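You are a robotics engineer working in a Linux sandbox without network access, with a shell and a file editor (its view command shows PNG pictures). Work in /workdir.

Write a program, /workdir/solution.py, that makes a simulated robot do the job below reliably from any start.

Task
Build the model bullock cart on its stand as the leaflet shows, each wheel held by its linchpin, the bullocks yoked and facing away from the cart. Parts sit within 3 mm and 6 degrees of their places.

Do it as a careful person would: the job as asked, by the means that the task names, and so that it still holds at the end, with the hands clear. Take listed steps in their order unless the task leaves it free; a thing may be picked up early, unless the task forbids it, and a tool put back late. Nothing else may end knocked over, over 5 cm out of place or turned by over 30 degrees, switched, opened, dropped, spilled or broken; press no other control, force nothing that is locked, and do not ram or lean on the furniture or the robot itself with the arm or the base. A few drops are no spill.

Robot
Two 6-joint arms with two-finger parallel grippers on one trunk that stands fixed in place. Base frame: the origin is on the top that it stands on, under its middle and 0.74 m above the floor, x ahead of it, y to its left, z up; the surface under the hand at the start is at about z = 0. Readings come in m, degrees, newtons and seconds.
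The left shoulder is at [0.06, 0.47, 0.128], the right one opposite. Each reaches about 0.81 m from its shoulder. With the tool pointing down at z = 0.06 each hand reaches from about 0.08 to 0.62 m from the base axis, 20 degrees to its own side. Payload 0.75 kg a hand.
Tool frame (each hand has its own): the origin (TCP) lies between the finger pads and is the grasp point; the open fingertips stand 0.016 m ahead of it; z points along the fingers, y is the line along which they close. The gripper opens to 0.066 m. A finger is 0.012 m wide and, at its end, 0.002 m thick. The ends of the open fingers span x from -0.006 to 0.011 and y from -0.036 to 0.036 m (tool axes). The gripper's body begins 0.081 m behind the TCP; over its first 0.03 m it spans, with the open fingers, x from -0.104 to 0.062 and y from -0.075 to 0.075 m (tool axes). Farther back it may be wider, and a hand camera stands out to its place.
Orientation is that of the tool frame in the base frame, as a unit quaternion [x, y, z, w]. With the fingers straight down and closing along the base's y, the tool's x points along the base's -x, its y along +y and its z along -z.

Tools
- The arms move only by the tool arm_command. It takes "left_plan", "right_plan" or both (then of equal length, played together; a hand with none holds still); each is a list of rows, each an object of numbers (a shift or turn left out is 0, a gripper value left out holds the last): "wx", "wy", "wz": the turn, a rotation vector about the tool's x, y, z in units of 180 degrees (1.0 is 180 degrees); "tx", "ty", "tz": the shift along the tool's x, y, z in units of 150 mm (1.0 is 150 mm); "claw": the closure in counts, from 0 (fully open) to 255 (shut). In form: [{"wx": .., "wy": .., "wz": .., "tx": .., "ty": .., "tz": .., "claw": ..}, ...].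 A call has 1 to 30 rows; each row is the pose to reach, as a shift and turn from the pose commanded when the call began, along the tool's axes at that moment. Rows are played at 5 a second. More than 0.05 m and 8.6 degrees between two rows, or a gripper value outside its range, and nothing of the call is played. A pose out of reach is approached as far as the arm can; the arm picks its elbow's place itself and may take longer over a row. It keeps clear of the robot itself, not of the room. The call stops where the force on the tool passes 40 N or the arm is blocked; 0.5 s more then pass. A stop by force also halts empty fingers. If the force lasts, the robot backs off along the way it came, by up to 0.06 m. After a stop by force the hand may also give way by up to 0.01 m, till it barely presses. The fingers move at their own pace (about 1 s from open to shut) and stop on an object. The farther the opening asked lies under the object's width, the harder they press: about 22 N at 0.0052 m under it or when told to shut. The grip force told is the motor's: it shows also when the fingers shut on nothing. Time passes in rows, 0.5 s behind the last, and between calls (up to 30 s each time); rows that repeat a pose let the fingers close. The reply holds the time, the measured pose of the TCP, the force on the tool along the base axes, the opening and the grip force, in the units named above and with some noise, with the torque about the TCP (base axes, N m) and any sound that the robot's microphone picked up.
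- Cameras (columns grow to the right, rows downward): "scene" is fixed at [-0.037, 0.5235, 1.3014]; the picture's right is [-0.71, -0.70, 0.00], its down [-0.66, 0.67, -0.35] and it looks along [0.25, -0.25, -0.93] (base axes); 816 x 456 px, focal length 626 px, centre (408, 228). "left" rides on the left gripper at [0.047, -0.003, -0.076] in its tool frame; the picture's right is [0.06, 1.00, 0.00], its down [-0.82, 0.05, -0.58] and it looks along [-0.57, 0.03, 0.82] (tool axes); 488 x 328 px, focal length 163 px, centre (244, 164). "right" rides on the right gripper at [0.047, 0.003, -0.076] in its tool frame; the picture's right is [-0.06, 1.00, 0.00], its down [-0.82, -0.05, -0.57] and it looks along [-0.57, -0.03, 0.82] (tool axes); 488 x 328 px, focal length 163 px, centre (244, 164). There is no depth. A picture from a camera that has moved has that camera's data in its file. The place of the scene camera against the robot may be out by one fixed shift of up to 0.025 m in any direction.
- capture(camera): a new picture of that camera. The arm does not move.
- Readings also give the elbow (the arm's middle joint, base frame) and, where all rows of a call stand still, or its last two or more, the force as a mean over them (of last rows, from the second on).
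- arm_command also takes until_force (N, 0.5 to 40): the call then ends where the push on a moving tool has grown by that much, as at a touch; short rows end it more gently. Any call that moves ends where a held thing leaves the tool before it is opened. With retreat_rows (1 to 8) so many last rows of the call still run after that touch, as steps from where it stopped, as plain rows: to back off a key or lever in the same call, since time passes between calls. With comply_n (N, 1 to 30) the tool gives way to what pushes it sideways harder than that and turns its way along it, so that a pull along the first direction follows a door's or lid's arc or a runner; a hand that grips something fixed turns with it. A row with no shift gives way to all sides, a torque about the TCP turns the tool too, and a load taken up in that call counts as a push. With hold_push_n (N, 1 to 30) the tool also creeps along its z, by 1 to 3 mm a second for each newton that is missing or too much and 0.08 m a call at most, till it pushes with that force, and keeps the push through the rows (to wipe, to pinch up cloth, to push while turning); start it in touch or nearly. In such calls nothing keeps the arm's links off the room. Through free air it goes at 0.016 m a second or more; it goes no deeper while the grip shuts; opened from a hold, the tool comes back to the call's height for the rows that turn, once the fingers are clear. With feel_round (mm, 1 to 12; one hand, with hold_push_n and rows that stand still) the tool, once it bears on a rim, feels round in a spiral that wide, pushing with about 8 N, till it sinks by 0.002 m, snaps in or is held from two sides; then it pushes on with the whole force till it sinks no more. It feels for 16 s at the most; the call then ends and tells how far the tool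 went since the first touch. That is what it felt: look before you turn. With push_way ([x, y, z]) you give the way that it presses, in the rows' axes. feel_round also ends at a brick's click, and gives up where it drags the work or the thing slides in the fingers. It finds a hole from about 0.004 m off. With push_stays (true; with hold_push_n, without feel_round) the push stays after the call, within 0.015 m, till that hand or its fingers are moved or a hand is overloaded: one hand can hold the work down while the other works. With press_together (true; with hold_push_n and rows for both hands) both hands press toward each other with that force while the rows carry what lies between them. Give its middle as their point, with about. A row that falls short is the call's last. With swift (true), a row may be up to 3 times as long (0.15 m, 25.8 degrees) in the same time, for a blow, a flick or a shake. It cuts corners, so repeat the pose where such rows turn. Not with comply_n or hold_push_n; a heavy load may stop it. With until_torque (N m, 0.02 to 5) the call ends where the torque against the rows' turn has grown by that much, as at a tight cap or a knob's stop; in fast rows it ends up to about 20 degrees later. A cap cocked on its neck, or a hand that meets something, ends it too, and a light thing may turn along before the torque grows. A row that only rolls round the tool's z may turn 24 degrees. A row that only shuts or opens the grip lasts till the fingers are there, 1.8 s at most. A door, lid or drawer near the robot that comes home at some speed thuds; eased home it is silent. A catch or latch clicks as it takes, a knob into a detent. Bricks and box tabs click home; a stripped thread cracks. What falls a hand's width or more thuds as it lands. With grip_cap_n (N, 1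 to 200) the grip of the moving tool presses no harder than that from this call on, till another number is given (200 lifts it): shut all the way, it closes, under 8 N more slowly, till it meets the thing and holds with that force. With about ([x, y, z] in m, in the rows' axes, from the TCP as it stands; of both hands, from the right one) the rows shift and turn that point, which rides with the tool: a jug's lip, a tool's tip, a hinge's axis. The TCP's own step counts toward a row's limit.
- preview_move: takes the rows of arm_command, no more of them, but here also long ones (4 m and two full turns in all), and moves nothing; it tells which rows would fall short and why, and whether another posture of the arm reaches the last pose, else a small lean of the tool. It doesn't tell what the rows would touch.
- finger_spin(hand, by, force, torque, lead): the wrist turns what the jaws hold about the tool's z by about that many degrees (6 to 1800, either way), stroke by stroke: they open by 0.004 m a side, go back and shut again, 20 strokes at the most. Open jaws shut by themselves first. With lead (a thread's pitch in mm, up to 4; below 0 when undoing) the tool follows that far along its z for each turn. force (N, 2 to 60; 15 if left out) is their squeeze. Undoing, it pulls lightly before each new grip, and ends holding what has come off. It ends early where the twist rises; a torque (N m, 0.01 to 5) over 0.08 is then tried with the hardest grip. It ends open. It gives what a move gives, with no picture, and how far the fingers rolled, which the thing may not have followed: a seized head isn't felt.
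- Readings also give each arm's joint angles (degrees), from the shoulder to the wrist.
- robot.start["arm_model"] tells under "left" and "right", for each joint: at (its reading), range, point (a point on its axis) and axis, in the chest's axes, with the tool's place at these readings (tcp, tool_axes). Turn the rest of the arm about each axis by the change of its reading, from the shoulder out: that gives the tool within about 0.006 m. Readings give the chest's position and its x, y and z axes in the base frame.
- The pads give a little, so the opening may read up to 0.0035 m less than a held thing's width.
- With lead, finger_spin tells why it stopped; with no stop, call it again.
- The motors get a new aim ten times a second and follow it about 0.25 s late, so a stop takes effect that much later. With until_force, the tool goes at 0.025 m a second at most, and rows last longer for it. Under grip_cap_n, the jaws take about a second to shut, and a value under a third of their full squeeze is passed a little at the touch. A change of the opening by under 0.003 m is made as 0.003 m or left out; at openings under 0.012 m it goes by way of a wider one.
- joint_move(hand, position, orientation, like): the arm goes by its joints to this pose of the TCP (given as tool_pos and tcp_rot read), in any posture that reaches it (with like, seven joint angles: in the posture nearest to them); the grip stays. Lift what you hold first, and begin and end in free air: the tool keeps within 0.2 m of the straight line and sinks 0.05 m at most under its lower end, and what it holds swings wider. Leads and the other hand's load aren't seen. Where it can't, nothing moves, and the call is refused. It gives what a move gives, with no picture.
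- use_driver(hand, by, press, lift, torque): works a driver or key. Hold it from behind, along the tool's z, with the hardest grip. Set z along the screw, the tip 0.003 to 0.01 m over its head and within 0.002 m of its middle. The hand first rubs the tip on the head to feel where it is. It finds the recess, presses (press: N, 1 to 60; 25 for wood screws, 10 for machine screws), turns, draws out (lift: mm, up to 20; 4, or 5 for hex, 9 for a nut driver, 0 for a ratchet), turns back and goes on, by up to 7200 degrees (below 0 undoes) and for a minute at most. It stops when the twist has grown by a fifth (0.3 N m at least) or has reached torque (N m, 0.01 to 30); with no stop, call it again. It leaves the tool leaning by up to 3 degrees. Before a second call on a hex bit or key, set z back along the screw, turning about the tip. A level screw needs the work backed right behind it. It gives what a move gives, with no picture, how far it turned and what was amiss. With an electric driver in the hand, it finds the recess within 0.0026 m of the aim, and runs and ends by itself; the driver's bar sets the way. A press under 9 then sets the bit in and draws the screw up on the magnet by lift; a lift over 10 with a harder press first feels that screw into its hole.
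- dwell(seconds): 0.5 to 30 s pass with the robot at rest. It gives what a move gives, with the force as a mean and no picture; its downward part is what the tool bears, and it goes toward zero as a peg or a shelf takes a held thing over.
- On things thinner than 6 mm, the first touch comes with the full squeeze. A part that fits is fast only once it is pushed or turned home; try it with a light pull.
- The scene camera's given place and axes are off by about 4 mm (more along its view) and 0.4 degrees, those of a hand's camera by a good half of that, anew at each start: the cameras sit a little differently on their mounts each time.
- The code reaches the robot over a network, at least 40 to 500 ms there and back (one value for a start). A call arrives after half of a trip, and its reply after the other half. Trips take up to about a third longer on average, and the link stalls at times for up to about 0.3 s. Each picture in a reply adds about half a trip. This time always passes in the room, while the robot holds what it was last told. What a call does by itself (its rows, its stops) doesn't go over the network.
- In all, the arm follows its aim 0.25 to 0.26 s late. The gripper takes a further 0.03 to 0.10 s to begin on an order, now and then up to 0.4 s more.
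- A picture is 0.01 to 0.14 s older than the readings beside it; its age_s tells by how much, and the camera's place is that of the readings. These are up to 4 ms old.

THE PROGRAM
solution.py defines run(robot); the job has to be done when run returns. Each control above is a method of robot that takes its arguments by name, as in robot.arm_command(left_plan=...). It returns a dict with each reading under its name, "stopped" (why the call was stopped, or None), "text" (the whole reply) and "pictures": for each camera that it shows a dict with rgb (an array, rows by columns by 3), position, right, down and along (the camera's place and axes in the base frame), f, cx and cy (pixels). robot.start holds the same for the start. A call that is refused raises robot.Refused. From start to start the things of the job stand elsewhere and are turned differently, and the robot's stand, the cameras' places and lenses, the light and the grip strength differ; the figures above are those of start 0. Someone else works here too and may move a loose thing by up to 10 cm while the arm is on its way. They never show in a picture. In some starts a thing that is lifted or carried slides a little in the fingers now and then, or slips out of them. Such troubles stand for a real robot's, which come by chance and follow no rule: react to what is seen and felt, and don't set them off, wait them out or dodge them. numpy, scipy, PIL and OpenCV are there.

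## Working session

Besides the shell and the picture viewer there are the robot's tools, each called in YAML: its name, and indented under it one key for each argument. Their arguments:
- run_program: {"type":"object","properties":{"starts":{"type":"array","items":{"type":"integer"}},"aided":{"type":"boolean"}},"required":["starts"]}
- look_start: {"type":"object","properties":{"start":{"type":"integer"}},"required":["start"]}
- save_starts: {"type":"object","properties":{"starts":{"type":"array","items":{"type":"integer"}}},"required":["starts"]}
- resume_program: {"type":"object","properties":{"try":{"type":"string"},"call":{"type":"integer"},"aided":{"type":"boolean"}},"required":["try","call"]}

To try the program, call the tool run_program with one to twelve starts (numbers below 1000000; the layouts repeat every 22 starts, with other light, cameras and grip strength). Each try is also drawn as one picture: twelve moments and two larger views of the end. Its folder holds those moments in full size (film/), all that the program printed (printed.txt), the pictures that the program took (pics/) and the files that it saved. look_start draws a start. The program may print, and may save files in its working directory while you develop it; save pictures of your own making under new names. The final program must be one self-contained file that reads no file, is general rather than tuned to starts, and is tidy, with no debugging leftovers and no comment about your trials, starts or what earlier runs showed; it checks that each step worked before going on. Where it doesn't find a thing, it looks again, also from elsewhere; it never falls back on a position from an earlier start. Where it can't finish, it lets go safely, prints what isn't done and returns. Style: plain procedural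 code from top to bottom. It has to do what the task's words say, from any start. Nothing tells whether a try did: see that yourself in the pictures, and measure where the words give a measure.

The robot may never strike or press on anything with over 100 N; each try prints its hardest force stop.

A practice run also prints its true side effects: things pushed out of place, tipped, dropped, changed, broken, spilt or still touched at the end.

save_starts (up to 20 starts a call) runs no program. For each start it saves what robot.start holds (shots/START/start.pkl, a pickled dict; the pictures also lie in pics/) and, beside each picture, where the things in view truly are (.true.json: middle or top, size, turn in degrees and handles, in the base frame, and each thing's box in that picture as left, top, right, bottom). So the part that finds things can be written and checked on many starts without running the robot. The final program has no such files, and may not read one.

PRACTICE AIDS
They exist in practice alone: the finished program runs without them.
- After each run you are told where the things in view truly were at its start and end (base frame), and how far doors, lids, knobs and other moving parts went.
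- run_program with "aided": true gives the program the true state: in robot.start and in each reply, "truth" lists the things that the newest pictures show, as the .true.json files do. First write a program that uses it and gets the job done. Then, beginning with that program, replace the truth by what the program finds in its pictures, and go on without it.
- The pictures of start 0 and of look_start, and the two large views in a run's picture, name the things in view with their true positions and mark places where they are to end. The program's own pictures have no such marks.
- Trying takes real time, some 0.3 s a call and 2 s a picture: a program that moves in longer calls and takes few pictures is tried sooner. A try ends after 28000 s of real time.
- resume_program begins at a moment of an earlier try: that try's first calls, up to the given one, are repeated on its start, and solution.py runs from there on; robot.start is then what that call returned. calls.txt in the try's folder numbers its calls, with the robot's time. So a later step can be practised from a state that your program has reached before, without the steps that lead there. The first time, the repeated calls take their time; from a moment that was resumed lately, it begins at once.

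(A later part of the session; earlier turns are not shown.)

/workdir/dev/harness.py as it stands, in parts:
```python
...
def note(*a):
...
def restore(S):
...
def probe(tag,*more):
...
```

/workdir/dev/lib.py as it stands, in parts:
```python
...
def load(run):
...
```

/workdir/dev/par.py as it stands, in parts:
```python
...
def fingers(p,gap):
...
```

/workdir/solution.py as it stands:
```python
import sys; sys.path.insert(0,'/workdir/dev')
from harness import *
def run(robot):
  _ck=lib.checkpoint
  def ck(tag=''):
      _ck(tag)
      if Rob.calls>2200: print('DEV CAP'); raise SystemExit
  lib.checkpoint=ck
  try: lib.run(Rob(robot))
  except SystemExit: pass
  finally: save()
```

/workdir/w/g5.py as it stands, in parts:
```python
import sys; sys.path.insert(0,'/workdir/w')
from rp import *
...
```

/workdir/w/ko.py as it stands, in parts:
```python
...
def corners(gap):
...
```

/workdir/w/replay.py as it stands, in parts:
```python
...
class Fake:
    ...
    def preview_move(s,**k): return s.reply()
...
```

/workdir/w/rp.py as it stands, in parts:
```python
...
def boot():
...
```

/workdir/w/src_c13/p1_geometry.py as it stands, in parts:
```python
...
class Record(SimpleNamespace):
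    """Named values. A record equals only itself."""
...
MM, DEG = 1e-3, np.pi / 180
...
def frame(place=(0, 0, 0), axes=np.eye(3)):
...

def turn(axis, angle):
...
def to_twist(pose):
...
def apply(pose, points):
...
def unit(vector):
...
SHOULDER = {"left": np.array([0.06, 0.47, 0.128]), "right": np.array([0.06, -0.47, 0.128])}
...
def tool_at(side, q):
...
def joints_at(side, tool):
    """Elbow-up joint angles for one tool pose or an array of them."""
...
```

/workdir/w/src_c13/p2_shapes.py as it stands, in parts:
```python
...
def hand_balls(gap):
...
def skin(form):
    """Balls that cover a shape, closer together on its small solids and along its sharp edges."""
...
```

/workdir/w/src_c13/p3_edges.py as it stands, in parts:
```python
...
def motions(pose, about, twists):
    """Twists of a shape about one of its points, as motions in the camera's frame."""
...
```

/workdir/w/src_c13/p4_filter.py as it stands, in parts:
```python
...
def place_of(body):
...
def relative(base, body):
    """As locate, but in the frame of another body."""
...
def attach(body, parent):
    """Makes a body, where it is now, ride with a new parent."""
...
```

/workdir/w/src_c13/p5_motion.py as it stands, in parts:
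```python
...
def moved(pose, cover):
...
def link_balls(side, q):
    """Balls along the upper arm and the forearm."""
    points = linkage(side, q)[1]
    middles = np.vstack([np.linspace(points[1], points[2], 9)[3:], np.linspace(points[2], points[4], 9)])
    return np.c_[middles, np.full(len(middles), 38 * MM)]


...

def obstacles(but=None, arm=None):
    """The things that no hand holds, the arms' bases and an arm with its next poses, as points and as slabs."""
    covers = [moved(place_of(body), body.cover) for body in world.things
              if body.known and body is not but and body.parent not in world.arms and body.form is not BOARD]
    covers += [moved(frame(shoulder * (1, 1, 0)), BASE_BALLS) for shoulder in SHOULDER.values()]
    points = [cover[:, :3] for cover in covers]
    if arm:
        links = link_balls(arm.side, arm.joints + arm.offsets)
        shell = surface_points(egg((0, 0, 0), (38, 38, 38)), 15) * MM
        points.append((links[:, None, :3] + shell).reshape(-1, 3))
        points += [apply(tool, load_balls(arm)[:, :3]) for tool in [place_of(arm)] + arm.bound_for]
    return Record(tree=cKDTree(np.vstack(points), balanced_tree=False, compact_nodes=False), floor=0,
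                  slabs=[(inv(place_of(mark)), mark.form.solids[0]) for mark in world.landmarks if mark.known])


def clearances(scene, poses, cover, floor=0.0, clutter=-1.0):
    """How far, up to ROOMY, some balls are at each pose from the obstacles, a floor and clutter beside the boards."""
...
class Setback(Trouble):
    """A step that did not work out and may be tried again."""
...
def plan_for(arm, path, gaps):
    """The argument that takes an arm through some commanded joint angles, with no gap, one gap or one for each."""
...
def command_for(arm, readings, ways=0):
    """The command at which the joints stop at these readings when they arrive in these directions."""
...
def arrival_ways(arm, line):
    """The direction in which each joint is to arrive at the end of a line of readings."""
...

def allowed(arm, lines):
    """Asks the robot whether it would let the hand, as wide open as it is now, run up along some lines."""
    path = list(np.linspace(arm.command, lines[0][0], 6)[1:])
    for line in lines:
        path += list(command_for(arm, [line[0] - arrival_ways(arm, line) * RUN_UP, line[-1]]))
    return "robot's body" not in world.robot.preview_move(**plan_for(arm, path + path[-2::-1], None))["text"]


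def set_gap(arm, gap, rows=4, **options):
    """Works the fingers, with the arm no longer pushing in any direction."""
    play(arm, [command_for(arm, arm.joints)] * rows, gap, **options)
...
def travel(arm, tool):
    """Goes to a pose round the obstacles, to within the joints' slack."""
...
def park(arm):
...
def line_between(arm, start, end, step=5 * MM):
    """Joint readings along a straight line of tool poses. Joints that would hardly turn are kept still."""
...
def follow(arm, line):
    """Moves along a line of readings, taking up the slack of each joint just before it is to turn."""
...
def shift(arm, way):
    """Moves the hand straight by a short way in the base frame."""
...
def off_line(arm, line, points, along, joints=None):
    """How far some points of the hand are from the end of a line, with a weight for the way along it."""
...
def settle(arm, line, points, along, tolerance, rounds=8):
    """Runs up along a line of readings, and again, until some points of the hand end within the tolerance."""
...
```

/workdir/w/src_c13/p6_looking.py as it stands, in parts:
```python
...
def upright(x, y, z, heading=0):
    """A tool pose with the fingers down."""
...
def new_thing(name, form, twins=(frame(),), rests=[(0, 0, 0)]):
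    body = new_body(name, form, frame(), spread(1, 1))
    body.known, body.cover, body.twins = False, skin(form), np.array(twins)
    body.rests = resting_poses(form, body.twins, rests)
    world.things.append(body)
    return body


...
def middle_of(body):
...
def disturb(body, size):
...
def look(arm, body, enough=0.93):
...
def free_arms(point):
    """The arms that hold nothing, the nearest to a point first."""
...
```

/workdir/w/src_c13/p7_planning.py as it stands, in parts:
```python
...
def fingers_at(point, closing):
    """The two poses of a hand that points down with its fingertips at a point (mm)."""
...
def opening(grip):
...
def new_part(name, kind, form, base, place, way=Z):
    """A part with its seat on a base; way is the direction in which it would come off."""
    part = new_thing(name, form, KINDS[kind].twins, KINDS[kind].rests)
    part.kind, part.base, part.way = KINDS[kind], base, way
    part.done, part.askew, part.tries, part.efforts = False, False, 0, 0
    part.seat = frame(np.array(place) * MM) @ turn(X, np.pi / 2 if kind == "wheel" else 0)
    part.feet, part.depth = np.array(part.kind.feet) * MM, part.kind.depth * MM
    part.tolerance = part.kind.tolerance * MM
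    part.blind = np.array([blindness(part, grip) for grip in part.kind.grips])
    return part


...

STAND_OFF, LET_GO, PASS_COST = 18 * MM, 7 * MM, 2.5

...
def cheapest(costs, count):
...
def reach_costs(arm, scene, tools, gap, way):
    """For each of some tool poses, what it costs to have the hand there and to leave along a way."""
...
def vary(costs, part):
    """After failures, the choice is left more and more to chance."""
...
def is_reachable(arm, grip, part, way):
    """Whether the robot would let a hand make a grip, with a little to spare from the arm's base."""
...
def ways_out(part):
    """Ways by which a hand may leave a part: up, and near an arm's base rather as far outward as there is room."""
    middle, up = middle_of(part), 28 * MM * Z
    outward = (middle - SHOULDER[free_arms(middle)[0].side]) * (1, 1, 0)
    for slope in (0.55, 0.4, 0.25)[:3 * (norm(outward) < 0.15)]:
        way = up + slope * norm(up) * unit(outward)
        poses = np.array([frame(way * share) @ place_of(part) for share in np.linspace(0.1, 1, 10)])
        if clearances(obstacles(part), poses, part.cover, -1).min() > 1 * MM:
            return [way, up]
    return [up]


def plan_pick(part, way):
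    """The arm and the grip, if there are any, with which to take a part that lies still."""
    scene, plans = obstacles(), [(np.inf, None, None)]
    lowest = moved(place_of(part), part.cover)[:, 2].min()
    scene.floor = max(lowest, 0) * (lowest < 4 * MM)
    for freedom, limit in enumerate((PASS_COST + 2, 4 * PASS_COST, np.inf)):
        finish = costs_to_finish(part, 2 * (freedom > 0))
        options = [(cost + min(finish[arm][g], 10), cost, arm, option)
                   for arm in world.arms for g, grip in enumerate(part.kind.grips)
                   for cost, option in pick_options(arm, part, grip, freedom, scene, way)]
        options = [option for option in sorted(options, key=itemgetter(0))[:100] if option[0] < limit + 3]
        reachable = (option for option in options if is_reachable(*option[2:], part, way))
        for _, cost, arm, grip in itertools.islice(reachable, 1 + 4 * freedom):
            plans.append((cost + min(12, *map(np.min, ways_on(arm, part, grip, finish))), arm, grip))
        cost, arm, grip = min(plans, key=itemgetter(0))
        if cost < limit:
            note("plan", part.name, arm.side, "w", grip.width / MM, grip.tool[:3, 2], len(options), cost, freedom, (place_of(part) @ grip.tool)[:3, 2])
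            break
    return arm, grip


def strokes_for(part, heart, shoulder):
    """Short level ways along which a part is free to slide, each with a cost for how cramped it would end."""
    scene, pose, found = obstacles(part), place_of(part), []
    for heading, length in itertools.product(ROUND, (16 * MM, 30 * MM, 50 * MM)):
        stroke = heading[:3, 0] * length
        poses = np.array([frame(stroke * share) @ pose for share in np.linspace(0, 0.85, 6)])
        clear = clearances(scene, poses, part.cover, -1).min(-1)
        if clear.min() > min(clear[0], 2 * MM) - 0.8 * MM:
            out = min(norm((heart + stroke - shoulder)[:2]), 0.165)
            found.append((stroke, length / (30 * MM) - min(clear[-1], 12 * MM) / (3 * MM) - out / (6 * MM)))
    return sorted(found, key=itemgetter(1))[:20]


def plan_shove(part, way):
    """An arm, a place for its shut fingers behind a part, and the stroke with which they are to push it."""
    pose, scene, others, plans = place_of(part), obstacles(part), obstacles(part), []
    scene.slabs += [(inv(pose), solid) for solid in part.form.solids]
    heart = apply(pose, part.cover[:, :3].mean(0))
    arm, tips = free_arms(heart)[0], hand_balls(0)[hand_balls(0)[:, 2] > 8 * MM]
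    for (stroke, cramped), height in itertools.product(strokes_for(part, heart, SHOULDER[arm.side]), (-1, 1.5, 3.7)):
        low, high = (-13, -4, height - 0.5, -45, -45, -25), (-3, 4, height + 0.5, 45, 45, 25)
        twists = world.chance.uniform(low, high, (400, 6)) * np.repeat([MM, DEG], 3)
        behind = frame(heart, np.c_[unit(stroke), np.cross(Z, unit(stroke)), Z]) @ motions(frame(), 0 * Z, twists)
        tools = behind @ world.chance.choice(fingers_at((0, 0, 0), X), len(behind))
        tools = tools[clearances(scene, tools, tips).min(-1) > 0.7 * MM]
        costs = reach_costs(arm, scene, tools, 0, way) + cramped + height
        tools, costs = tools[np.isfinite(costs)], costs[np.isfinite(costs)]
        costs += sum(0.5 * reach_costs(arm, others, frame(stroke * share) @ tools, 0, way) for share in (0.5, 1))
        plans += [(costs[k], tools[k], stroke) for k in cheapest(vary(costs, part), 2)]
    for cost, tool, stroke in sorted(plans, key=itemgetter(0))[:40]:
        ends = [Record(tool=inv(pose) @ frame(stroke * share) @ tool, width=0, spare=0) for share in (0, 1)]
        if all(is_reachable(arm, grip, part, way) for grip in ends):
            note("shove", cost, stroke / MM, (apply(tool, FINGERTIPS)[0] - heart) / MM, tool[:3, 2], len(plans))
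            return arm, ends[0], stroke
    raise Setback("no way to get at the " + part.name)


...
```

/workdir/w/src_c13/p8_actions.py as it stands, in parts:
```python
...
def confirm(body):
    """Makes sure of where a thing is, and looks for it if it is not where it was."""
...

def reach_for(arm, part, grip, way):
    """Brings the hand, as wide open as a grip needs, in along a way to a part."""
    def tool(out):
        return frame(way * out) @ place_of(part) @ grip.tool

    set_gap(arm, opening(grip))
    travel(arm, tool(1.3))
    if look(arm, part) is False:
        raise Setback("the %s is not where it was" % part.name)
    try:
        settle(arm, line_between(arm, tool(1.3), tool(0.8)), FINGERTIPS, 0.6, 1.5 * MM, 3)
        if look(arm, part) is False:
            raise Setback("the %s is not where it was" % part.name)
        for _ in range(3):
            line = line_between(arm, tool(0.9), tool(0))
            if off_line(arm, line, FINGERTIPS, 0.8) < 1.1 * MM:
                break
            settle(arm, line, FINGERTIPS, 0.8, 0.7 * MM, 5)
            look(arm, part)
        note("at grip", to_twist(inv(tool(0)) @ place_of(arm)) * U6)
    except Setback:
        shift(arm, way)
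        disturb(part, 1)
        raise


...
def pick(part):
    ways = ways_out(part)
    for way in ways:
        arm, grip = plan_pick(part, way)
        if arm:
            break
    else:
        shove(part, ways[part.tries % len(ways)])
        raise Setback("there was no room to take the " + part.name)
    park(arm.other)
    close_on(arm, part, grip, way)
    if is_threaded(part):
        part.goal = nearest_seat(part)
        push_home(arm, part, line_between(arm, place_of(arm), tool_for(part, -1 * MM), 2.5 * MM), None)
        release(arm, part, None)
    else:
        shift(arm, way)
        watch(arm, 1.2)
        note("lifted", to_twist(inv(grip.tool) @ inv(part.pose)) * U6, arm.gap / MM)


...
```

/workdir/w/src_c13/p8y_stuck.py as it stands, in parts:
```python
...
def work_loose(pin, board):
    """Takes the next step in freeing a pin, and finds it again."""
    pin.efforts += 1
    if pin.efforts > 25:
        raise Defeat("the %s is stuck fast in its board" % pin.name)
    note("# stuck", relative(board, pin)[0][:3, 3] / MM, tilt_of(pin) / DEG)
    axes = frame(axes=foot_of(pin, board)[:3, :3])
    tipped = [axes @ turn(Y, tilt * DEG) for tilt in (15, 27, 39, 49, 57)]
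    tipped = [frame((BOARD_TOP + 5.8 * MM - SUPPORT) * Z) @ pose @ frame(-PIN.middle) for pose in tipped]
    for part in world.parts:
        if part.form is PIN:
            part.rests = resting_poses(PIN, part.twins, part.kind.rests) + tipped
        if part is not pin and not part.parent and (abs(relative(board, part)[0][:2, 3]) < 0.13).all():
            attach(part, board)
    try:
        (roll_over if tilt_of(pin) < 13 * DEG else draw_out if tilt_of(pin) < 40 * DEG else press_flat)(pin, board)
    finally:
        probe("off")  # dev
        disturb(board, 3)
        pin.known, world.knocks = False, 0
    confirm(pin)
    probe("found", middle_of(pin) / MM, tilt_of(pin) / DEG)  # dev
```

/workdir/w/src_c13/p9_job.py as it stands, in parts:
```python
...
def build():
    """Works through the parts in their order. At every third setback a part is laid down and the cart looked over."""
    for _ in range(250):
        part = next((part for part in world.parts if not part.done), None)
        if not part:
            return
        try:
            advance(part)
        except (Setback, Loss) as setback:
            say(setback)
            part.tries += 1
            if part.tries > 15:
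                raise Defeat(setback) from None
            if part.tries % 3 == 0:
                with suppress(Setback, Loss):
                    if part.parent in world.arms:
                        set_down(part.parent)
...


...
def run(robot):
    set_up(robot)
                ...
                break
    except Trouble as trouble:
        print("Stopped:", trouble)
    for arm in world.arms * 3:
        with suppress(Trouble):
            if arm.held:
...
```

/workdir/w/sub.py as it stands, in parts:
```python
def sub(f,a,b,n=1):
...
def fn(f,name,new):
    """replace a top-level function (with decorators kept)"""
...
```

```bash
cd /workdir && export OMP_NUM_THREADS=1; cat > w/e1.py <<'E'
import sys; sys.path.insert(0,'/workdir/w')
from sub import *
# 1 refusals
fn('p5','allowed','''def allowed(arm, lines):
    """Asks the robot whether it would let the hand, as wide open as it is now, run up along some lines."""
    path = list(np.linspace(arm.command, lines[0][0], 6)[1:])
    for line in lines:
        path += list(command_for(arm, [line[0] - arrival_ways(arm, line) * RUN_UP, line[-1]]))
    try:
        return "robot's body" not in world.robot.preview_move(**plan_for(arm, path + path[4:2:-1], None))["text"]
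    except world.robot.Refused:
        return False
''')
sub('p9','except (Setback, Loss) as setback:','except (Setback, Loss, world.robot.Refused) as setback:')
sub('p9','except Trouble as trouble:','except (Trouble, robot.Refused) as trouble:')
sub('p9','with suppress(Trouble):','with suppress(Trouble, robot.Refused):')
# 3 base in the map
sub('p5','''def obstacles(but=None, arm=None):''','''def base_of(arm):
    """Where an arm's base stands among the things: it shares the error that the readings have close to it."""
    near = SHOULDER[arm.side] * (1, 1, 0) + (0.13, 0, 0.02)
    readings = joints_at(arm.side, frame(near) @ turn(Y, np.pi))
    return (SHOULDER[arm.side] + tool_at(arm.side, readings + arm.offsets)[:3, 3] - near) * (1, 1, 0)


def obstacles(but=None, arm=None):''')
sub('p5','''    covers += [moved(frame(shoulder * (1, 1, 0)), BASE_BALLS) for shoulder in SHOULDER.values()]''','''    covers += [moved(frame(base), BASE_BALLS) for base in map(base_of, world.arms)]''')
sub('p5','''    return Record(tree=cKDTree(np.vstack(points), balanced_tree=False, compact_nodes=False), floor=0,
                  slabs=[(inv(place_of(mark)), mark.form.solids[0]) for mark in world.landmarks if mark.known])''',
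'''    slabs = [(inv(place_of(mark)), mark.form.solids[0]) for mark in world.landmarks if mark.known and mark is not but]
    return Record(tree=cKDTree(np.vstack(points), balanced_tree=False, compact_nodes=False), slabs=slabs, floor=0)''')
sub('p7','''    outward = (middle - SHOULDER[free_arms(middle)[0].side]) * (1, 1, 0)''','''    outward = (middle - base_of(free_arms(middle)[0])) * (1, 1, 0)''')
# 4 shoves
sub('p7','''    """The arm and the grip, if there are any, with which to take a part that lies still."""''','''    """The cost, the arm and the grip, if there are any, with which to take a part that lies still."""''')
sub('p7','''            break
    return arm, grip
''','''            break
    return cost, arm, grip
''')
fn('p7','strokes_for','''def strokes_for(part):
    """Points of a part and level ways along which it is free to slide, not toward an arm's base, with their costs."""
    scene, pose, found = obstacles(part), place_of(part), []
    heart = apply(pose, part.cover[:, :3].mean(0))
    outward = (heart - base_of(free_arms(heart)[0])) * (1, 1, 0)
    for heading, length in itertools.product(ROUND, (16 * MM, 30 * MM, 50 * MM)):
        stroke, askew = heading[:3, 0] * length, abs(np.sin(2 * np.arccos(heading[:3, 0] @ pose[:3, 2])))
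        poses = np.array([frame(stroke * share) @ pose for share in np.linspace(0, 0.85, 6)])
        clear = clearances(scene, poses, part.cover, -1).min(-1)
        if clear.min() > min(clear[0], 2 * MM) - 0.8 * MM and norm(outward + stroke) > min(norm(outward), 0.165):
            gain = min(clear[-1], 12 * MM) / (3 * MM) + min(norm(outward + stroke), 0.165) / (6 * MM)
            found.append((heart, stroke, length / (30 * MM) + 3 * askew - gain))
    return sorted(found, key=itemgetter(2))[:20]


def beyond_edges(board, part):
    """How far the middle of a part lies beyond a board's edges, along the board's x and y."""
    return abs(apply(relative(board, part)[0], part.form.middle)[:2]) - BOARD.corners.max(0)[:2]


def strokes_aside(board, part):
    """Points along the side of a board that faces a part, with the way in which to push them and their costs."""
    pose, axis = place_of(board), beyond_edges(board, part).argmax()
    outward = pose[:3, axis] * np.sign(pose[:3, axis] @ (middle_of(part) - middle_of(board)))
    side = middle_of(board) + outward * BOARD.corners[:, axis].max()
    return [(side + along * pose[:3, 1 - axis], -13 * MM * outward, abs(along) / (30 * MM))
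            for along in np.linspace(-0.09, 0.09, 13)]
''')
fn('p7','plan_shove','''def plan_shove(body, strokes, way):
    """An arm, a place for its shut fingers behind a thing, and the stroke with which they are to push it."""
    pose, scene, others, plans = place_of(body), obstacles(body), obstacles(body), []
    scene.slabs += [(inv(pose), solid) for solid in body.form.solids]
    arm, tips = free_arms(middle_of(body))[0], hand_balls(0)[hand_balls(0)[:, 2] > 0]
    for (point, stroke, cost), height in itertools.product(strokes, (-1, 1.5, 3.7)):
        low, high = (-13, -4, height - 0.5, -45, -45, -25), (-3, 4, height + 0.5, 45, 45, 25)
        twists = world.chance.uniform(low, high, (400, 6)) * np.repeat([MM, DEG], 3)
        behind = frame(point, np.c_[unit(stroke), np.cross(Z, unit(stroke)), Z]) @ motions(frame(), 0 * Z, twists)
        tools = behind @ world.chance.choice(fingers_at((0, 0, 0), X), len(behind))
        tools = tools[clearances(scene, tools, tips).min(-1) > 0.7 * MM]
        costs = reach_costs(arm, scene, tools, 0, way) + cost + height
        tools, costs = tools[np.isfinite(costs)], costs[np.isfinite(costs)]
        costs += sum(0.5 * reach_costs(arm, others, frame(stroke * share) @ tools, 0, way) for share in (0.5, 1))
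        plans += [(costs[k], tools[k], stroke) for k in cheapest(vary(costs, body), 2)]
    for _, tool, stroke in sorted(plans, key=itemgetter(0))[:40]:
        stroke = stroke + unit(stroke) * clearances(scene, tool, tips, -1).min()
        ends = [Record(tool=inv(pose) @ frame(stroke * share) @ tool, pinch=TIP * MM, width=0, spare=0)
                for share in (0, 1)]
        if all(is_reachable(arm, grip, body, way) for grip in ends):
            note("shove", body.name, _, stroke / MM, apply(tool, FINGERTIPS)[0] / MM, tool[:3, 2], len(plans))
            return arm, ends[0], stroke
    raise Setback("no way to get behind the " + body.name)
''')
sub('p6','''    body.known, body.cover, body.twins = False, skin(form), np.array(twins)
''','''    body.known, body.cover, body.twins, body.tries, body.efforts = False, skin(form), np.array(twins), 0, 0
''')
sub('p7','''    part.done, part.askew, part.tries, part.efforts = False, False, 0, 0
''','''    part.done, part.askew = False, False
''')
# 2 reach_for
fn('p8','reach_for','''def reach_for(arm, body, grip, way):
    """Brings the hand, as wide open as a grip needs, in along a way. It keeps its tilt if the thing lies still."""
    def tool(out):
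        pose = place_of(body) @ grip.tool
        if body.parent not in world.arms:
            axes = turn(Z, to_twist(pose @ inv(planned))[5])[:3, :3] @ planned[:3, :3]
            pose = frame(apply(pose, grip.pinch), axes) @ frame(-grip.pinch)
        return frame(way * out) @ pose

    planned = place_of(body) @ grip.tool
    set_gap(arm, opening(grip))
    travel(arm, tool(1.3))
    if look(arm, body) is False:
        raise Setback("the %s is not where it was" % body.name)
    try:
        settle(arm, line_between(arm, tool(1.3), tool(0.8)), FINGERTIPS, 0.6, 1.5 * MM, 3)
        if look(arm, body) is False:
            raise Setback("the %s is not where it was" % body.name)
        for _ in range(3):
            line = line_between(arm, tool(0.9), tool(0))
            if off_line(arm, line, FINGERTIPS, 0.8) < 1.1 * MM:
                break
            if clearances(obstacles(body), tool(0), hand_balls(arm.gap)).min() < -4 * MM:
                raise Setback("there is less room at the %s than it seemed" % body.name)
            settle(arm, line, FINGERTIPS, 0.8, 0.7 * MM, 5)
            look(arm, body)
        note("at grip", to_twist(inv(tool(0)) @ place_of(arm)) * U6)
    except Setback:
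        shift(arm, way)
        disturb(body, 1)
        raise
''')
sub('p8','''        disturb(part, 1)
        raise Setback("the fingers missed the " + part.name)''','''        disturb(part, 1)
        part.known = part.parent in world.arms or part.tries % 2 == 0
        raise Setback("the fingers missed the " + part.name)''')
fn('p8','shove','''def load_up(board, but):
    """Lets the parts that lie on a board ride with it."""
    for part in world.parts:
        if part is not but and not part.parent and beyond_edges(board, part).max() < 0:
            attach(part, board)


def shove(body, strokes, way):
    """Pushes a thing along the table with shut fingers."""
    arm, grip, stroke = plan_shove(body, strokes, way)
    park(arm.other)
    reach_for(arm, body, grip, way)
    here = place_of(arm)
    follow(arm, line_between(arm, here, frame(stroke - 0.7 * MM * Z) @ here, 2 * MM))
    shift(arm, way - 3 * MM * unit(stroke))
    attach(body, None)
    body.pose = frame(0.8 * stroke) @ body.pose
    disturb(body, 2)
    probe("shoved", middle_of(body) / MM)  # dev


def make_room(part, cost, way):
    """Pushes a board away from a part that is hard to take, or else the part itself. Tells whether anything moved."""
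    board = min(world.landmarks[1:], key=lambda board: beyond_edges(board, part).max())
    before = middle_of(board)
    confirm(board)
    if norm(middle_of(board) - before) > 5 * MM:
        return True
    if 0 < beyond_edges(board, part).max() < 50 * MM and board.efforts < 1 + np.isinf(cost) and board.tries < 4:
        board.tries += 1
        load_up(board, part)
        shove(board, strokes_aside(board, part), 28 * MM * Z)
        board.efforts += 1
        confirm(board)
        return True
    if np.isinf(cost):
        shove(part, strokes_for(part), way)
        raise Setback("there was no room to take the " + part.name)
    return False
''')
sub('p8','''        arm, grip = plan_pick(part, way)
        if arm:
            break
    else:
        shove(part, ways[part.tries % len(ways)])
        raise Setback("there was no room to take the " + part.name)
''','''        cost, arm, grip = plan_pick(part, way)
        if arm:
            break
    if cost + part.tries > AWKWARD and make_room(part, cost, ways[part.tries % len(ways)]):
        return
''')
sub('p7','STAND_OFF, LET_GO, PASS_COST = 18 * MM, 7 * MM, 2.5','STAND_OFF, LET_GO, PASS_COST, AWKWARD = 18 * MM, 7 * MM, 2.5, 12')
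sub('p8y','''        if part is not pin and not part.parent and (abs(relative(board, part)[0][:2, 3]) < 0.13).all():
            attach(part, board)
''','''    load_up(board, pin)
''')
E
python3 w/e1.py; cat w/rp.py | head -60; cat w/until.sh; grep -n "def restore" -A25 dev/*.py | head -60
```

```text
import sys; sys.path.insert(0,'/workdir/dev')
from harness import *
import harness
def boot():
    lib.renew_command=lambda a:None
    set_up(Record(start=pickle.load(open('/workdir/shots/0/start.pkl','rb')))); list_things()
    return {b.name:b for b in world.bodies}
def pic_at(L,i,B,state=True):
    e=L[i]
    if state: restore(e['state'])
    p=as_picture(B[e['side']],dict(rgb=e['rgb'],f=e['f'],cx=e['centre'][0]+.5,cy=e['centre'][1]+.5)); p.n=len(LOG); LOG.append(dict(fits=[])); return p
if __name__=='__main__':
    B=boot(); L=load(sys.argv[1]); b=B[sys.argv[3]]; ims=[]
    for i in map(int,sys.argv[2].split(',')):
        p=pic_at(L,i,B); p0=b.pose.copy(); t=time.time(); ok=see(p,b); C=frame((TIP-5*Z)*MM)
        print(i,ok,to_twist(inv(C)@b.pose@inv(p0)@C)*U6,'%.1fs'%(time.time()-t)); ims.append(zoom(p,LOG[-1]['fits'][-1:],330,pad=22))
    tile(ims,5)
# until.sh run call tag : resume wrapper that stops at a checkpoint tag; a later survey is a real one
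cat > /workdir/solution.py <<F
import sys; sys.path.insert(0,'/workdir/dev')
from harness import *
def run(robot):
  _ck=lib.checkpoint; _sv=lib.survey
  def ck(tag=''):
      _ck(tag); lib.survey=_sv
      if '$3' and '$3' in tag: raise SystemExit
  lib.checkpoint=ck
  try: resume(robot,'$1',$2)
  except SystemExit: pass
  finally: save()
F
dev/harness.py:28:def restore(S):
dev/harness.py-29-    world.doubt=S['doubt'].copy(); world.span=S.get('span',(-1,1)); world.uneven=S.get('uneven') or cKDTree([(9,9)]); N={b.name:b for b in world.bodies}
dev/harness.py-30-    for n,d in S['bodies'].items():
dev/harness.py-31-        b=N[{'left board':'first board','right board':'second board'}.get(n,n)]; b.pose=d['pose'].copy(); b.parent=N.get(d['parent']); b.known=d['known']; vars(b).update(d.get('extra',{}))
dev/harness.py-32-        if b.side:
dev/harness.py-33-            for k in('joints','offsets','lag','command'): setattr(b,k,d[k].copy())
dev/harness.py-34-            b.gap=float(d['gap']); b.form=hand_shape(b.gap); b.held=N.get(d['held'])
dev/harness.py-35-def checkpoint(tag=''):
dev/harness.py-36-    pickle.dump(dict(state(),uneven=getattr(world,'uneven',None)),open(f'cp{Rob.calls}.pkl','wb')); note('CHECKPOINT',Rob.calls,tag,'real %.0f'%(time.time()-T0))
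dev/harness.py-37-_take=lib.take_picture
dev/harness.py-38-def take_picture(arm):
dev/harness.py-39-    p=_take(arm); p.n=len(LOG)
dev/harness.py-40-    with open('rgb.bin','ab') as f: f.write(p.rgb.astype(np.uint8).tobytes())
dev/harness.py-41-    LOG.append(dict(call=Rob.calls,side=arm.side,f=p.f,centre=p.centre,state=state(),fits=[],truth=getattr(world.robot,'truth',None)))
dev/harness.py-42-    return p
dev/harness.py-43-def log_try(b,g,ev): pass
dev/harness.py-44-lib.log_try=log_try
dev/harness.py-45-def log_fit(p,body,fit,good,extra=0):
dev/harness.py-46-    if fit: fit.extra=extra
dev/harness.py-47-    if not hasattr(p,'n'): return
dev/harness.py-48-    if fit:
dev/harness.py-49-        LOG[p.n]['fits'].append(Record(name=body.name,uv=fit.edges.uv.astype(np.float32),good=fit.edges.good,ok=good,text=f'{body.name} n{fit.count} s{fit.support:.2f} m{fit.merit:.2f} e{fit.evidence:.1f} x{getattr(fit,"surprise",0):.0f}'+(' WIDE' if np.any(getattr(fit,'extra',0)) else ''),pose=fit.pose))
dev/harness.py-50-        if (body not in world.landmarks and not getattr(body,'done',0) and not body.side) or (not good and fit.count>60) or (good and np.any(fit.extra)): note(f' pic{p.n}',p.arm.side[0],LOG[p.n]['fits'][-1].text,'' if good else 'REJECT')
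dev/harness.py-51-    elif body not in world.landmarks and not getattr(body,'done',0) and not body.side: note(f' pic{p.n}',p.arm.side[0],body.name,'not in view')
dev/harness.py-52-def save():
dev/harness.py-53-    import resource; note('END real %.0f cpu %.0f rss %d MB'%(time.time()-T0,time.process_time(),resource.getrusage(0).ru_maxrss/1e3)); pickle.dump(LOG,open('log.pkl','wb'))
```

```bash
cd /workdir && for s in 53 55 64 57 72 69; do echo == $s; grep -E "CHECKPOINT.*(wheel done|linchpin)|plan .*linchpin|shove " runs/101_start$s/notes.txt | head -12 | cut -c1-150; done; sh w/until.sh 101_start53 221 "right linchpin done"; cat solution.py | head -3
```

```text
== 53
[101] CHECKPOINT 101 left wheel done real 1378
[141] CHECKPOINT 141 right wheel done real 1456
[143] plan left linchpin left w 5.50 [-0. -1. -0.] 58 10.14 2 [-0.01  0.   -1.  ]
[146] CHECKPOINT 146 left linchpin real 1571
[156] plan left linchpin left w 11.50 [-0.   -0.94 -0.34] 100 5.20 1 [-0.31  0.12 -0.94]
[172] CHECKPOINT 172 left linchpin real 1627
[221] CHECKPOINT 221 left linchpin done real 1707
[230] shove -22.32 [ -4.14 -15.45   0.  ] [ 0.51 12.73 -0.6 ] [-0.45 -0.34 -0.83] 88
[240] CHECKPOINT 240 right linchpin real 1761
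[273] plan right linchpin left w 37.00 [ 0.66 -0.75  0.05] 25 16.24 2 [-0.63 -0.18 -0.76]
[282] CHECKPOINT 282 right linchpin real 1821
[305] plan right linchpin left w 11.50 [ 0.4  -0.87  0.28] 18 22.57 2 [-0.46  0.1  -0.88]
== 55
[95] CHECKPOINT 95 left wheel done real 1376
[138] CHECKPOINT 138 right wheel done real 1456
[150] plan left linchpin left w 11.50 [-0.   -0.94 -0.34] 85 5.85 1 [-0.01 -0.34 -0.94]
[162] CHECKPOINT 162 left linchpin real 1567
[212] CHECKPOINT 212 left linchpin done real 1645
[223] shove -22.78 [-12.94 -48.3    0.  ] [5.86 6.7  1.86] [-0.38 -0.07 -0.92] 87
[233] CHECKPOINT 233 right linchpin real 1701
[257] plan right linchpin left w 5.50 [ 0.12 -0.86  0.49] 47 14.70 2 [-0.38  0.21 -0.9 ]
[277] CHECKPOINT 277 right linchpin real 1762
[296] plan right linchpin left w 5.50 [ 0.04 -0.84  0.54] 21 15.97 2 [-0.38  0.32 -0.87]
[314] CHECKPOINT 314 right linchpin real 1819
[331] CHECKPOINT 331 right linchpin real 1847
== 64
[134] CHECKPOINT 134 left wheel done real 1480
[172] CHECKPOINT 172 right wheel done real 1566
[179] shove -19.94 [ -0. -50.   0.] [ 2.67 12.87  1.51] [-0.37 -0.2  -0.91] 46
[192] CHECKPOINT 192 left linchpin real 1648
[217] plan left linchpin left w 5.50 [ 0.69 -0.66  0.31] 86 10.15 2 [-0.71 -0.12 -0.7 ]
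[225] CHECKPOINT 225 left linchpin real 1705
[232] shove -18.39 [ -0. -50.   0.] [ 3.34 12.63  1.92] [-0.29 -0.39 -0.87] 42
[251] CHECKPOINT 251 left linchpin real 1772
[290] plan left linchpin left w 37.00 [ 0.59 -0.8   0.04] 19 12.45 2 [-0.49  0.34 -0.8 ]
[304] CHECKPOINT 304 left linchpin real 1854
[323] CHECKPOINT 323 left linchpin real 1883
[341] CHECKPOINT 341 left linchpin real 1915
== 57
[88] CHECKPOINT 88 left wheel done real 1247
[128] CHECKPOINT 128 right wheel done real 1337
[132] plan left linchpin left w 37.00 [ 0.16 -0.99 -0.03] 1 15.13 2 [-0.15 -0.11 -0.98]
[144] CHECKPOINT 144 left linchpin real 1410
[175] CHECKPOINT 175 left linchpin real 1469
[203] CHECKPOINT 203 left linchpin real 1535
[263] CHECKPOINT 263 left linchpin done real 1640
[273] plan right linchpin left w 37.00 [-0. -1.  0.] 100 9.81 1 [ 0.   -0.03 -1.  ]
[285] CHECKPOINT 285 right linchpin real 1673
[302] CHECKPOINT 302 right linchpin real 1705
[322] CHECKPOINT 322 right linchpin real 1746
[345] CHECKPOINT 345 right linchpin real 1795
== 72
[94] CHECKPOINT 94 left wheel done real 1401
[137] CHECKPOINT 137 right wheel done real 1486
[147] plan left linchpin left w 5.50 [-0. -1. -0.] 100 9.00 1 [ 0.01  0.   -1.  ]
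[157] CHECKPOINT 157 left linchpin real 1586
[173] CHECKPOINT 173 left linchpin real 1618
[192] CHECKPOINT 192 left linchpin real 1650
[215] CHECKPOINT 215 left linchpin real 1693
[240] CHECKPOINT 240 left linchpin real 1752
[240] CHECKPOINT 240 left linchpin real 1756
[255] CHECKPOINT 255 left linchpin real 1786
[267] shove -21.56 [ -0. -16.   0.] [ 3.32 12.81  1.14] [-0.45  0.07 -0.89] 7
[279] CHECKPOINT 279 left linchpin real 1862
== 69
[93] CHECKPOINT 93 left wheel done real 1356
[138] CHECKPOINT 138 right wheel done real 1443
[158] plan left linchpin left w 37.00 [-0.22 -0.97  0.  ] 21 12.12 2 [-0.23 -0.   -0.97]
[168] CHECKPOINT 168 left linchpin real 1559
[186] CHECKPOINT 186 left linchpin real 1596
[208] CHECKPOINT 208 left linchpin real 1638
[228] CHECKPOINT 228 left linchpin real 1677
[280] CHECKPOINT 280 left linchpin done real 1762
[288] plan right linchpin left w 11.50 [-0. -1. -0.] 90 9.49 1 [-0.   -0.01 -1.  ]
[298] CHECKPOINT 298 right linchpin real 1791
[304] CHECKPOINT 304 right linchpin real 1811
[304] CHECKPOINT 304 right linchpin real 1814
import sys; sys.path.insert(0,'/workdir/dev')
from harness import *
def run(robot):
```

resume_program:
  try: "101_start53"
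  call: 221
  aided: true

```text
start 53: the program ran to its end; ended at 515 s after 0 calls; force stops 0; side effects: none; picture: runs/102_start53/film.png
truly, at the start (base frame, m): cart stand middle [0.313, 0.19, 0.04], turned -94.0 degrees; cart wheel middle [0.405, 0.525, 0.044], turned 0.0 degrees; brass linchpin middle [0.262, 0.596, 0.006], turned 63.0 degrees; cart side rail middle [0.374, -0.11, 0.026], turned -93.0 degrees; cart wheel middle [0.405, 0.45, 0.044], turned 0.0 degrees; brass linchpin middle [0.185, 0.47, 0.006], turned -142.0 degrees; cart side rail middle [0.371, -0.165, 0.026], turned -93.0 degrees; white toy bullock middle [0.394, 0.37, 0.047], turned -90.0 degrees; black toy bullock middle [0.376, -0.05, 0.047], turned -93.0 degrees; cart bed middle [0.315, 0.018, 0.035], turned -93.0 degrees; cart yoke middle [0.224, -0.107, 0.027], turned -93.0 degrees; green peg doll middle [0.265, 0.4, 0.025], turned -90.0 degrees; cart body board middle [0.306, -0.061, 0.011], turned -93.0 degrees; green cloth middle [0.388, -0.278, 0.024], its own corners [[0.387, -0.268, 0.001], [0.304, -0.326, 0.002], [0.439, -0.246, 0.033], [0.515, -0.295, 0.001]], 17% lying open; yellow plug middle [0.259, -0.392, 0.02], turned -90.0 degrees; yellow lead middle [0.381, -0.413, 0.016]
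truly, at the end (base frame, m): cart stand middle [0.313, 0.19, 0.04], turned -94.0 degrees; cart wheel middle [0.375, 0.141, 0.057], turned -6.0 degrees; brass linchpin middle [0.374, 0.126, 0.068], turned 120.0 degrees; cart side rail middle [0.374, -0.11, 0.026], turned -93.0 degrees; cart wheel middle [0.381, 0.229, 0.057], turned -4.0 degrees; brass linchpin middle [0.185, 0.47, 0.006], turned -142.0 degrees; cart side rail middle [0.371, -0.165, 0.026], turned -93.0 degrees; white toy bullock middle [0.394, 0.37, 0.047], turned -90.0 degrees; black toy bullock middle [0.376, -0.05, 0.047], turned -93.0 degrees; cart bed middle [0.315, 0.018, 0.035], turned -93.0 degrees; cart yoke middle [0.224, -0.107, 0.027], turned -93.0 degrees; green peg doll middle [0.265, 0.4, 0.025], turned -90.0 degrees; yellow plug middle [0.259, -0.434, 0.02], turned -90.0 degrees; yellow plug middle [0.259, -0.392, 0.02], turned -90.0 degrees; green plug middle [0.259, -0.476, 0.02], turned -90.0 degrees; green plug middle [0.259, -0.518, 0.02], turned -90.0 degrees
[221] looking for right linchpin
Stopped: the right linchpin is nowhere to be seen
Not in place: right linchpin, white bullock, black bullock, bed, left rail, right rail, doll, yoke
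```

```bash
cd /workdir && export OMP_NUM_THREADS=1; cat > w/t1.py <<'E'
import sys; sys.path.insert(0,'/workdir/w')
from rp import *
B=boot(); restore(pickle.load(open('runs/101_start53/cp221.pkl','rb')))
for a in world.arms:
    print(a.side,base_of(a)/MM,a.offsets/DEG, joints_at(a.side,upright(.19,SHOULDER[a.side][1],.02))/DEG)
    sc=obstacles(arm=a.other); lb=link_balls(a.side,a.joints+a.offsets); print((clearances(sc,frame(),lb)/MM).round())
E
python3 w/t1.py; tail -5 runs/102_start53/notes.txt; sed -n 60,122p src/p1_geometry.py
```

```text
left [ 68.43 464.92   0.  ] [ 0.3  -0.04  0.1  -2.33 -2.57  4.81] [  0.   -29.23  70.89   0.    48.34   0.  ]
[-1. 25. 25. 25. 25. 25. 25. 25. 25. 25. 25. 25. 25. 25. 25.]
right [  57.98 -467.26    0.  ] [-1.36 -0.36  0.38  2.22  0.06 -0.8 ] [  0.   -29.23  70.89   0.    48.34   0.  ]
[20. 25. 25. 25. 25. 25. 25. 25. 25. 25. 25. 25. 25. 25. 25.]
[221] identify right linchpin False [] 
[221] identify right linchpin False [] 
[221] identify right linchpin False [] 
[221] identify right linchpin False [] 
[221] END real 972 cpu 773 rss 139 MB
    return np.diag(np.r_[np.broadcast_to(mm, 3) * MM, np.broadcast_to(degrees, 3) * DEG] ** 2)


# ---------------------------------------------------------------- arm kinematics

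SHOULDER = {"left": np.array([0.06, 0.47, 0.128]), "right": np.array([0.06, -0.47, 0.128])}
UPPER_ARM, FOREARM, HAND_LENGTH = np.array([0.06, 0, 0.3]), 0.3, 0.1997
AXES, LINKS = (Z, Y, Y, X, Y, X), (0 * X, UPPER_ARM, FOREARM * X, 0 * X, 0 * X, HAND_LENGTH * X)
FLANGE = turn(Y, np.pi / 2)[:3, :3]


def linkage(side, q):
    """The tool's pose, and a point on and the direction of each joint's axis."""
    axes, directions = np.eye(3), []
    points = [SHOULDER[side]]
    for angle, axis, link in zip(q, AXES, LINKS):
        directions.append(axes @ axis)
        axes = axes @ cv2.Rodrigues(axis * angle)[0]
        points.append(points[-1] + axes @ link)
    return frame(points[-1], axes @ FLANGE), np.array(points[:-1]), np.array(directions)


def tool_at(side, q):
    return linkage(side, q)[0]


def tools_at(side, q):
    """The tool's poses for an array of joint angles."""
    poses = frame(SHOULDER[side])
    for angles, axis, link in zip(np.transpose(q)[..., None, None], AXES, LINKS):
        cross = np.pad(np.cross(np.eye(3), axis), (0, 1))
        poses = poses @ (np.eye(4) + np.sin(angles) * cross + (1 - np.cos(angles)) * (cross @ cross)) @ frame(link)
    return poses @ frame(axes=FLANGE)


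def jacobian(side, q):
    """The tool's twist, in its own axes, for a turn of each joint."""
    tool, points, directions = linkage(side, q)
    axes = tool[:3, :3]
    return np.hstack([np.cross(directions, tool[:3, 3] - points) @ axes, directions @ axes]).T


def joints_at(side, tool):
    """Elbow-up joint angles for one tool pose or an array of them."""
    tx, ty, tz, place = (tool[..., :3, k] for k in range(4))
    wrist = place - HAND_LENGTH * tz - SHOULDER[side]
    far, upper = norm(wrist, axis=-1), norm(UPPER_ARM)
    rise = np.arcsin(wrist[..., 2] / far)
    at_shoulder = np.arccos(np.clip((upper**2 + far**2 - FOREARM**2) / (2 * upper * far), -1, 1))
    at_wrist = np.arccos(np.clip((FOREARM**2 + far**2 - upper**2) / (2 * FOREARM * far), -1, 1))
    waist, pitch = np.arctan2(wrist[..., 1], wrist[..., 0]), at_wrist - rise
    shoulder = np.arctan2(UPPER_ARM[2], UPPER_ARM[0]) - rise - at_shoulder
    along = np.stack([np.cos(waist) * np.cos(pitch), np.sin(waist) * np.cos(pitch), -np.sin(pitch)], -1)
    across = np.stack([-np.sin(waist), np.cos(waist), 0 * waist], -1)
    roll = np.arctan2((across * tz).sum(-1), (np.cross(across, along) * tz).sum(-1))
    bend = np.arccos(np.clip((along * tz).sum(-1), -1, 1))
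    spin = np.arctan2((along * ty).sum(-1), -(along * tx).sum(-1))
    return np.stack([waist, shoulder, pitch - shoulder, roll, bend, spin], -1)


# ---------------------------------------------------------------- convex solids
# A solid is given, in millimetres, as a stack of rings with equally many corners.
```

```bash
cd /workdir && export OMP_NUM_THREADS=1; python3 - <<'E'
import sys; sys.path.insert(0,'/workdir/w')
from sub import *
sub('p5','np.linspace(points[1], points[2], 9)[3:]','np.linspace(points[1], points[2], 9)[5:]')
sub('p5','"""Balls along the upper arm and the forearm."""','"""Balls along the far end of the upper arm and along the forearm."""')
E
python3 w/t1.py
```

```text
left [ 68.43 464.92   0.  ] [ 0.3  -0.04  0.1  -2.33 -2.57  4.81] [  0.   -29.23  70.89   0.    48.34   0.  ]
[25. 25. 25. 25. 25. 25. 25. 25. 25. 25. 25. 25. 25.]
right [  57.98 -467.26    0.  ] [-1.36 -0.36  0.38  2.22  0.06 -0.8 ] [  0.   -29.23  70.89   0.    48.34   0.  ]
[25. 25. 25. 25. 25. 25. 25. 25. 25. 25. 25. 25. 25.]
```

resume_program:
  try: "101_start53"
  call: 221
  aided: true

```text
start 53: the program ran to its end; ended at 950 s after 181 calls; force stops 0; side effects: none; picture: runs/103_start53/film.png
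truly, at the start (base frame, m): cart stand middle [0.313, 0.19, 0.04], turned -94.0 degrees; cart wheel middle [0.405, 0.525, 0.044], turned 0.0 degrees; brass linchpin middle [0.262, 0.596, 0.006], turned 63.0 degrees; cart side rail middle [0.374, -0.11, 0.026], turned -93.0 degrees; cart wheel middle [0.405, 0.45, 0.044], turned 0.0 degrees; brass linchpin middle [0.185, 0.47, 0.006], turned -142.0 degrees; cart side rail middle [0.371, -0.165, 0.026], turned -93.0 degrees; white toy bullock middle [0.394, 0.37, 0.047], turned -90.0 degrees; black toy bullock middle [0.376, -0.05, 0.047], turned -93.0 degrees; cart bed middle [0.315, 0.018, 0.035], turned -93.0 degrees; cart yoke middle [0.224, -0.107, 0.027], turned -93.0 degrees; green peg doll middle [0.265, 0.4, 0.025], turned -90.0 degrees; cart body board middle [0.306, -0.061, 0.011], turned -93.0 degrees; green cloth middle [0.388, -0.278, 0.024], its own corners [[0.387, -0.268, 0.001], [0.304, -0.326, 0.002], [0.439, -0.246, 0.033], [0.515, -0.295, 0.001]], 17% lying open; yellow plug middle [0.259, -0.392, 0.02], turned -90.0 degrees; yellow lead middle [0.381, -0.413, 0.016]
truly, at the end (base frame, m): cart stand middle [0.313, 0.19, 0.04], turned -94.0 degrees; cart wheel middle [0.375, 0.141, 0.057], turned -4.0 degrees; brass linchpin middle [0.374, 0.126, 0.068], turned 120.0 degrees; cart side rail middle [0.374, -0.11, 0.026], turned -93.0 degrees; cart wheel middle [0.381, 0.229, 0.057], turned -4.0 degrees; brass linchpin middle [0.382, 0.245, 0.068], turned 143.0 degrees; cart side rail middle [0.371, -0.165, 0.026], turned -93.0 degrees; white toy bullock middle [0.402, 0.37, 0.047], turned -90.0 degrees; black toy bullock middle [0.376, -0.05, 0.047], turned -93.0 degrees; cart bed middle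 [0.315, 0.018, 0.035], turned -93.0 degrees; cart yoke middle [0.224, -0.107, 0.027], turned -93.0 degrees; green peg doll middle [0.273, 0.4, 0.025], turned -90.0 degrees; yellow plug middle [0.259, -0.434, 0.02], turned -90.0 degrees; yellow plug middle [0.259, -0.392, 0.02], turned -90.0 degrees; green plug middle [0.259, -0.476, 0.02], turned -90.0 degrees; green plug middle [0.259, -0.518, 0.02], turned -90.0 degrees
[268] no way to seat the right linchpin
[268] no way to seat the right linchpin
[268] no way to seat the right linchpin
[286] looking for right linchpin
```

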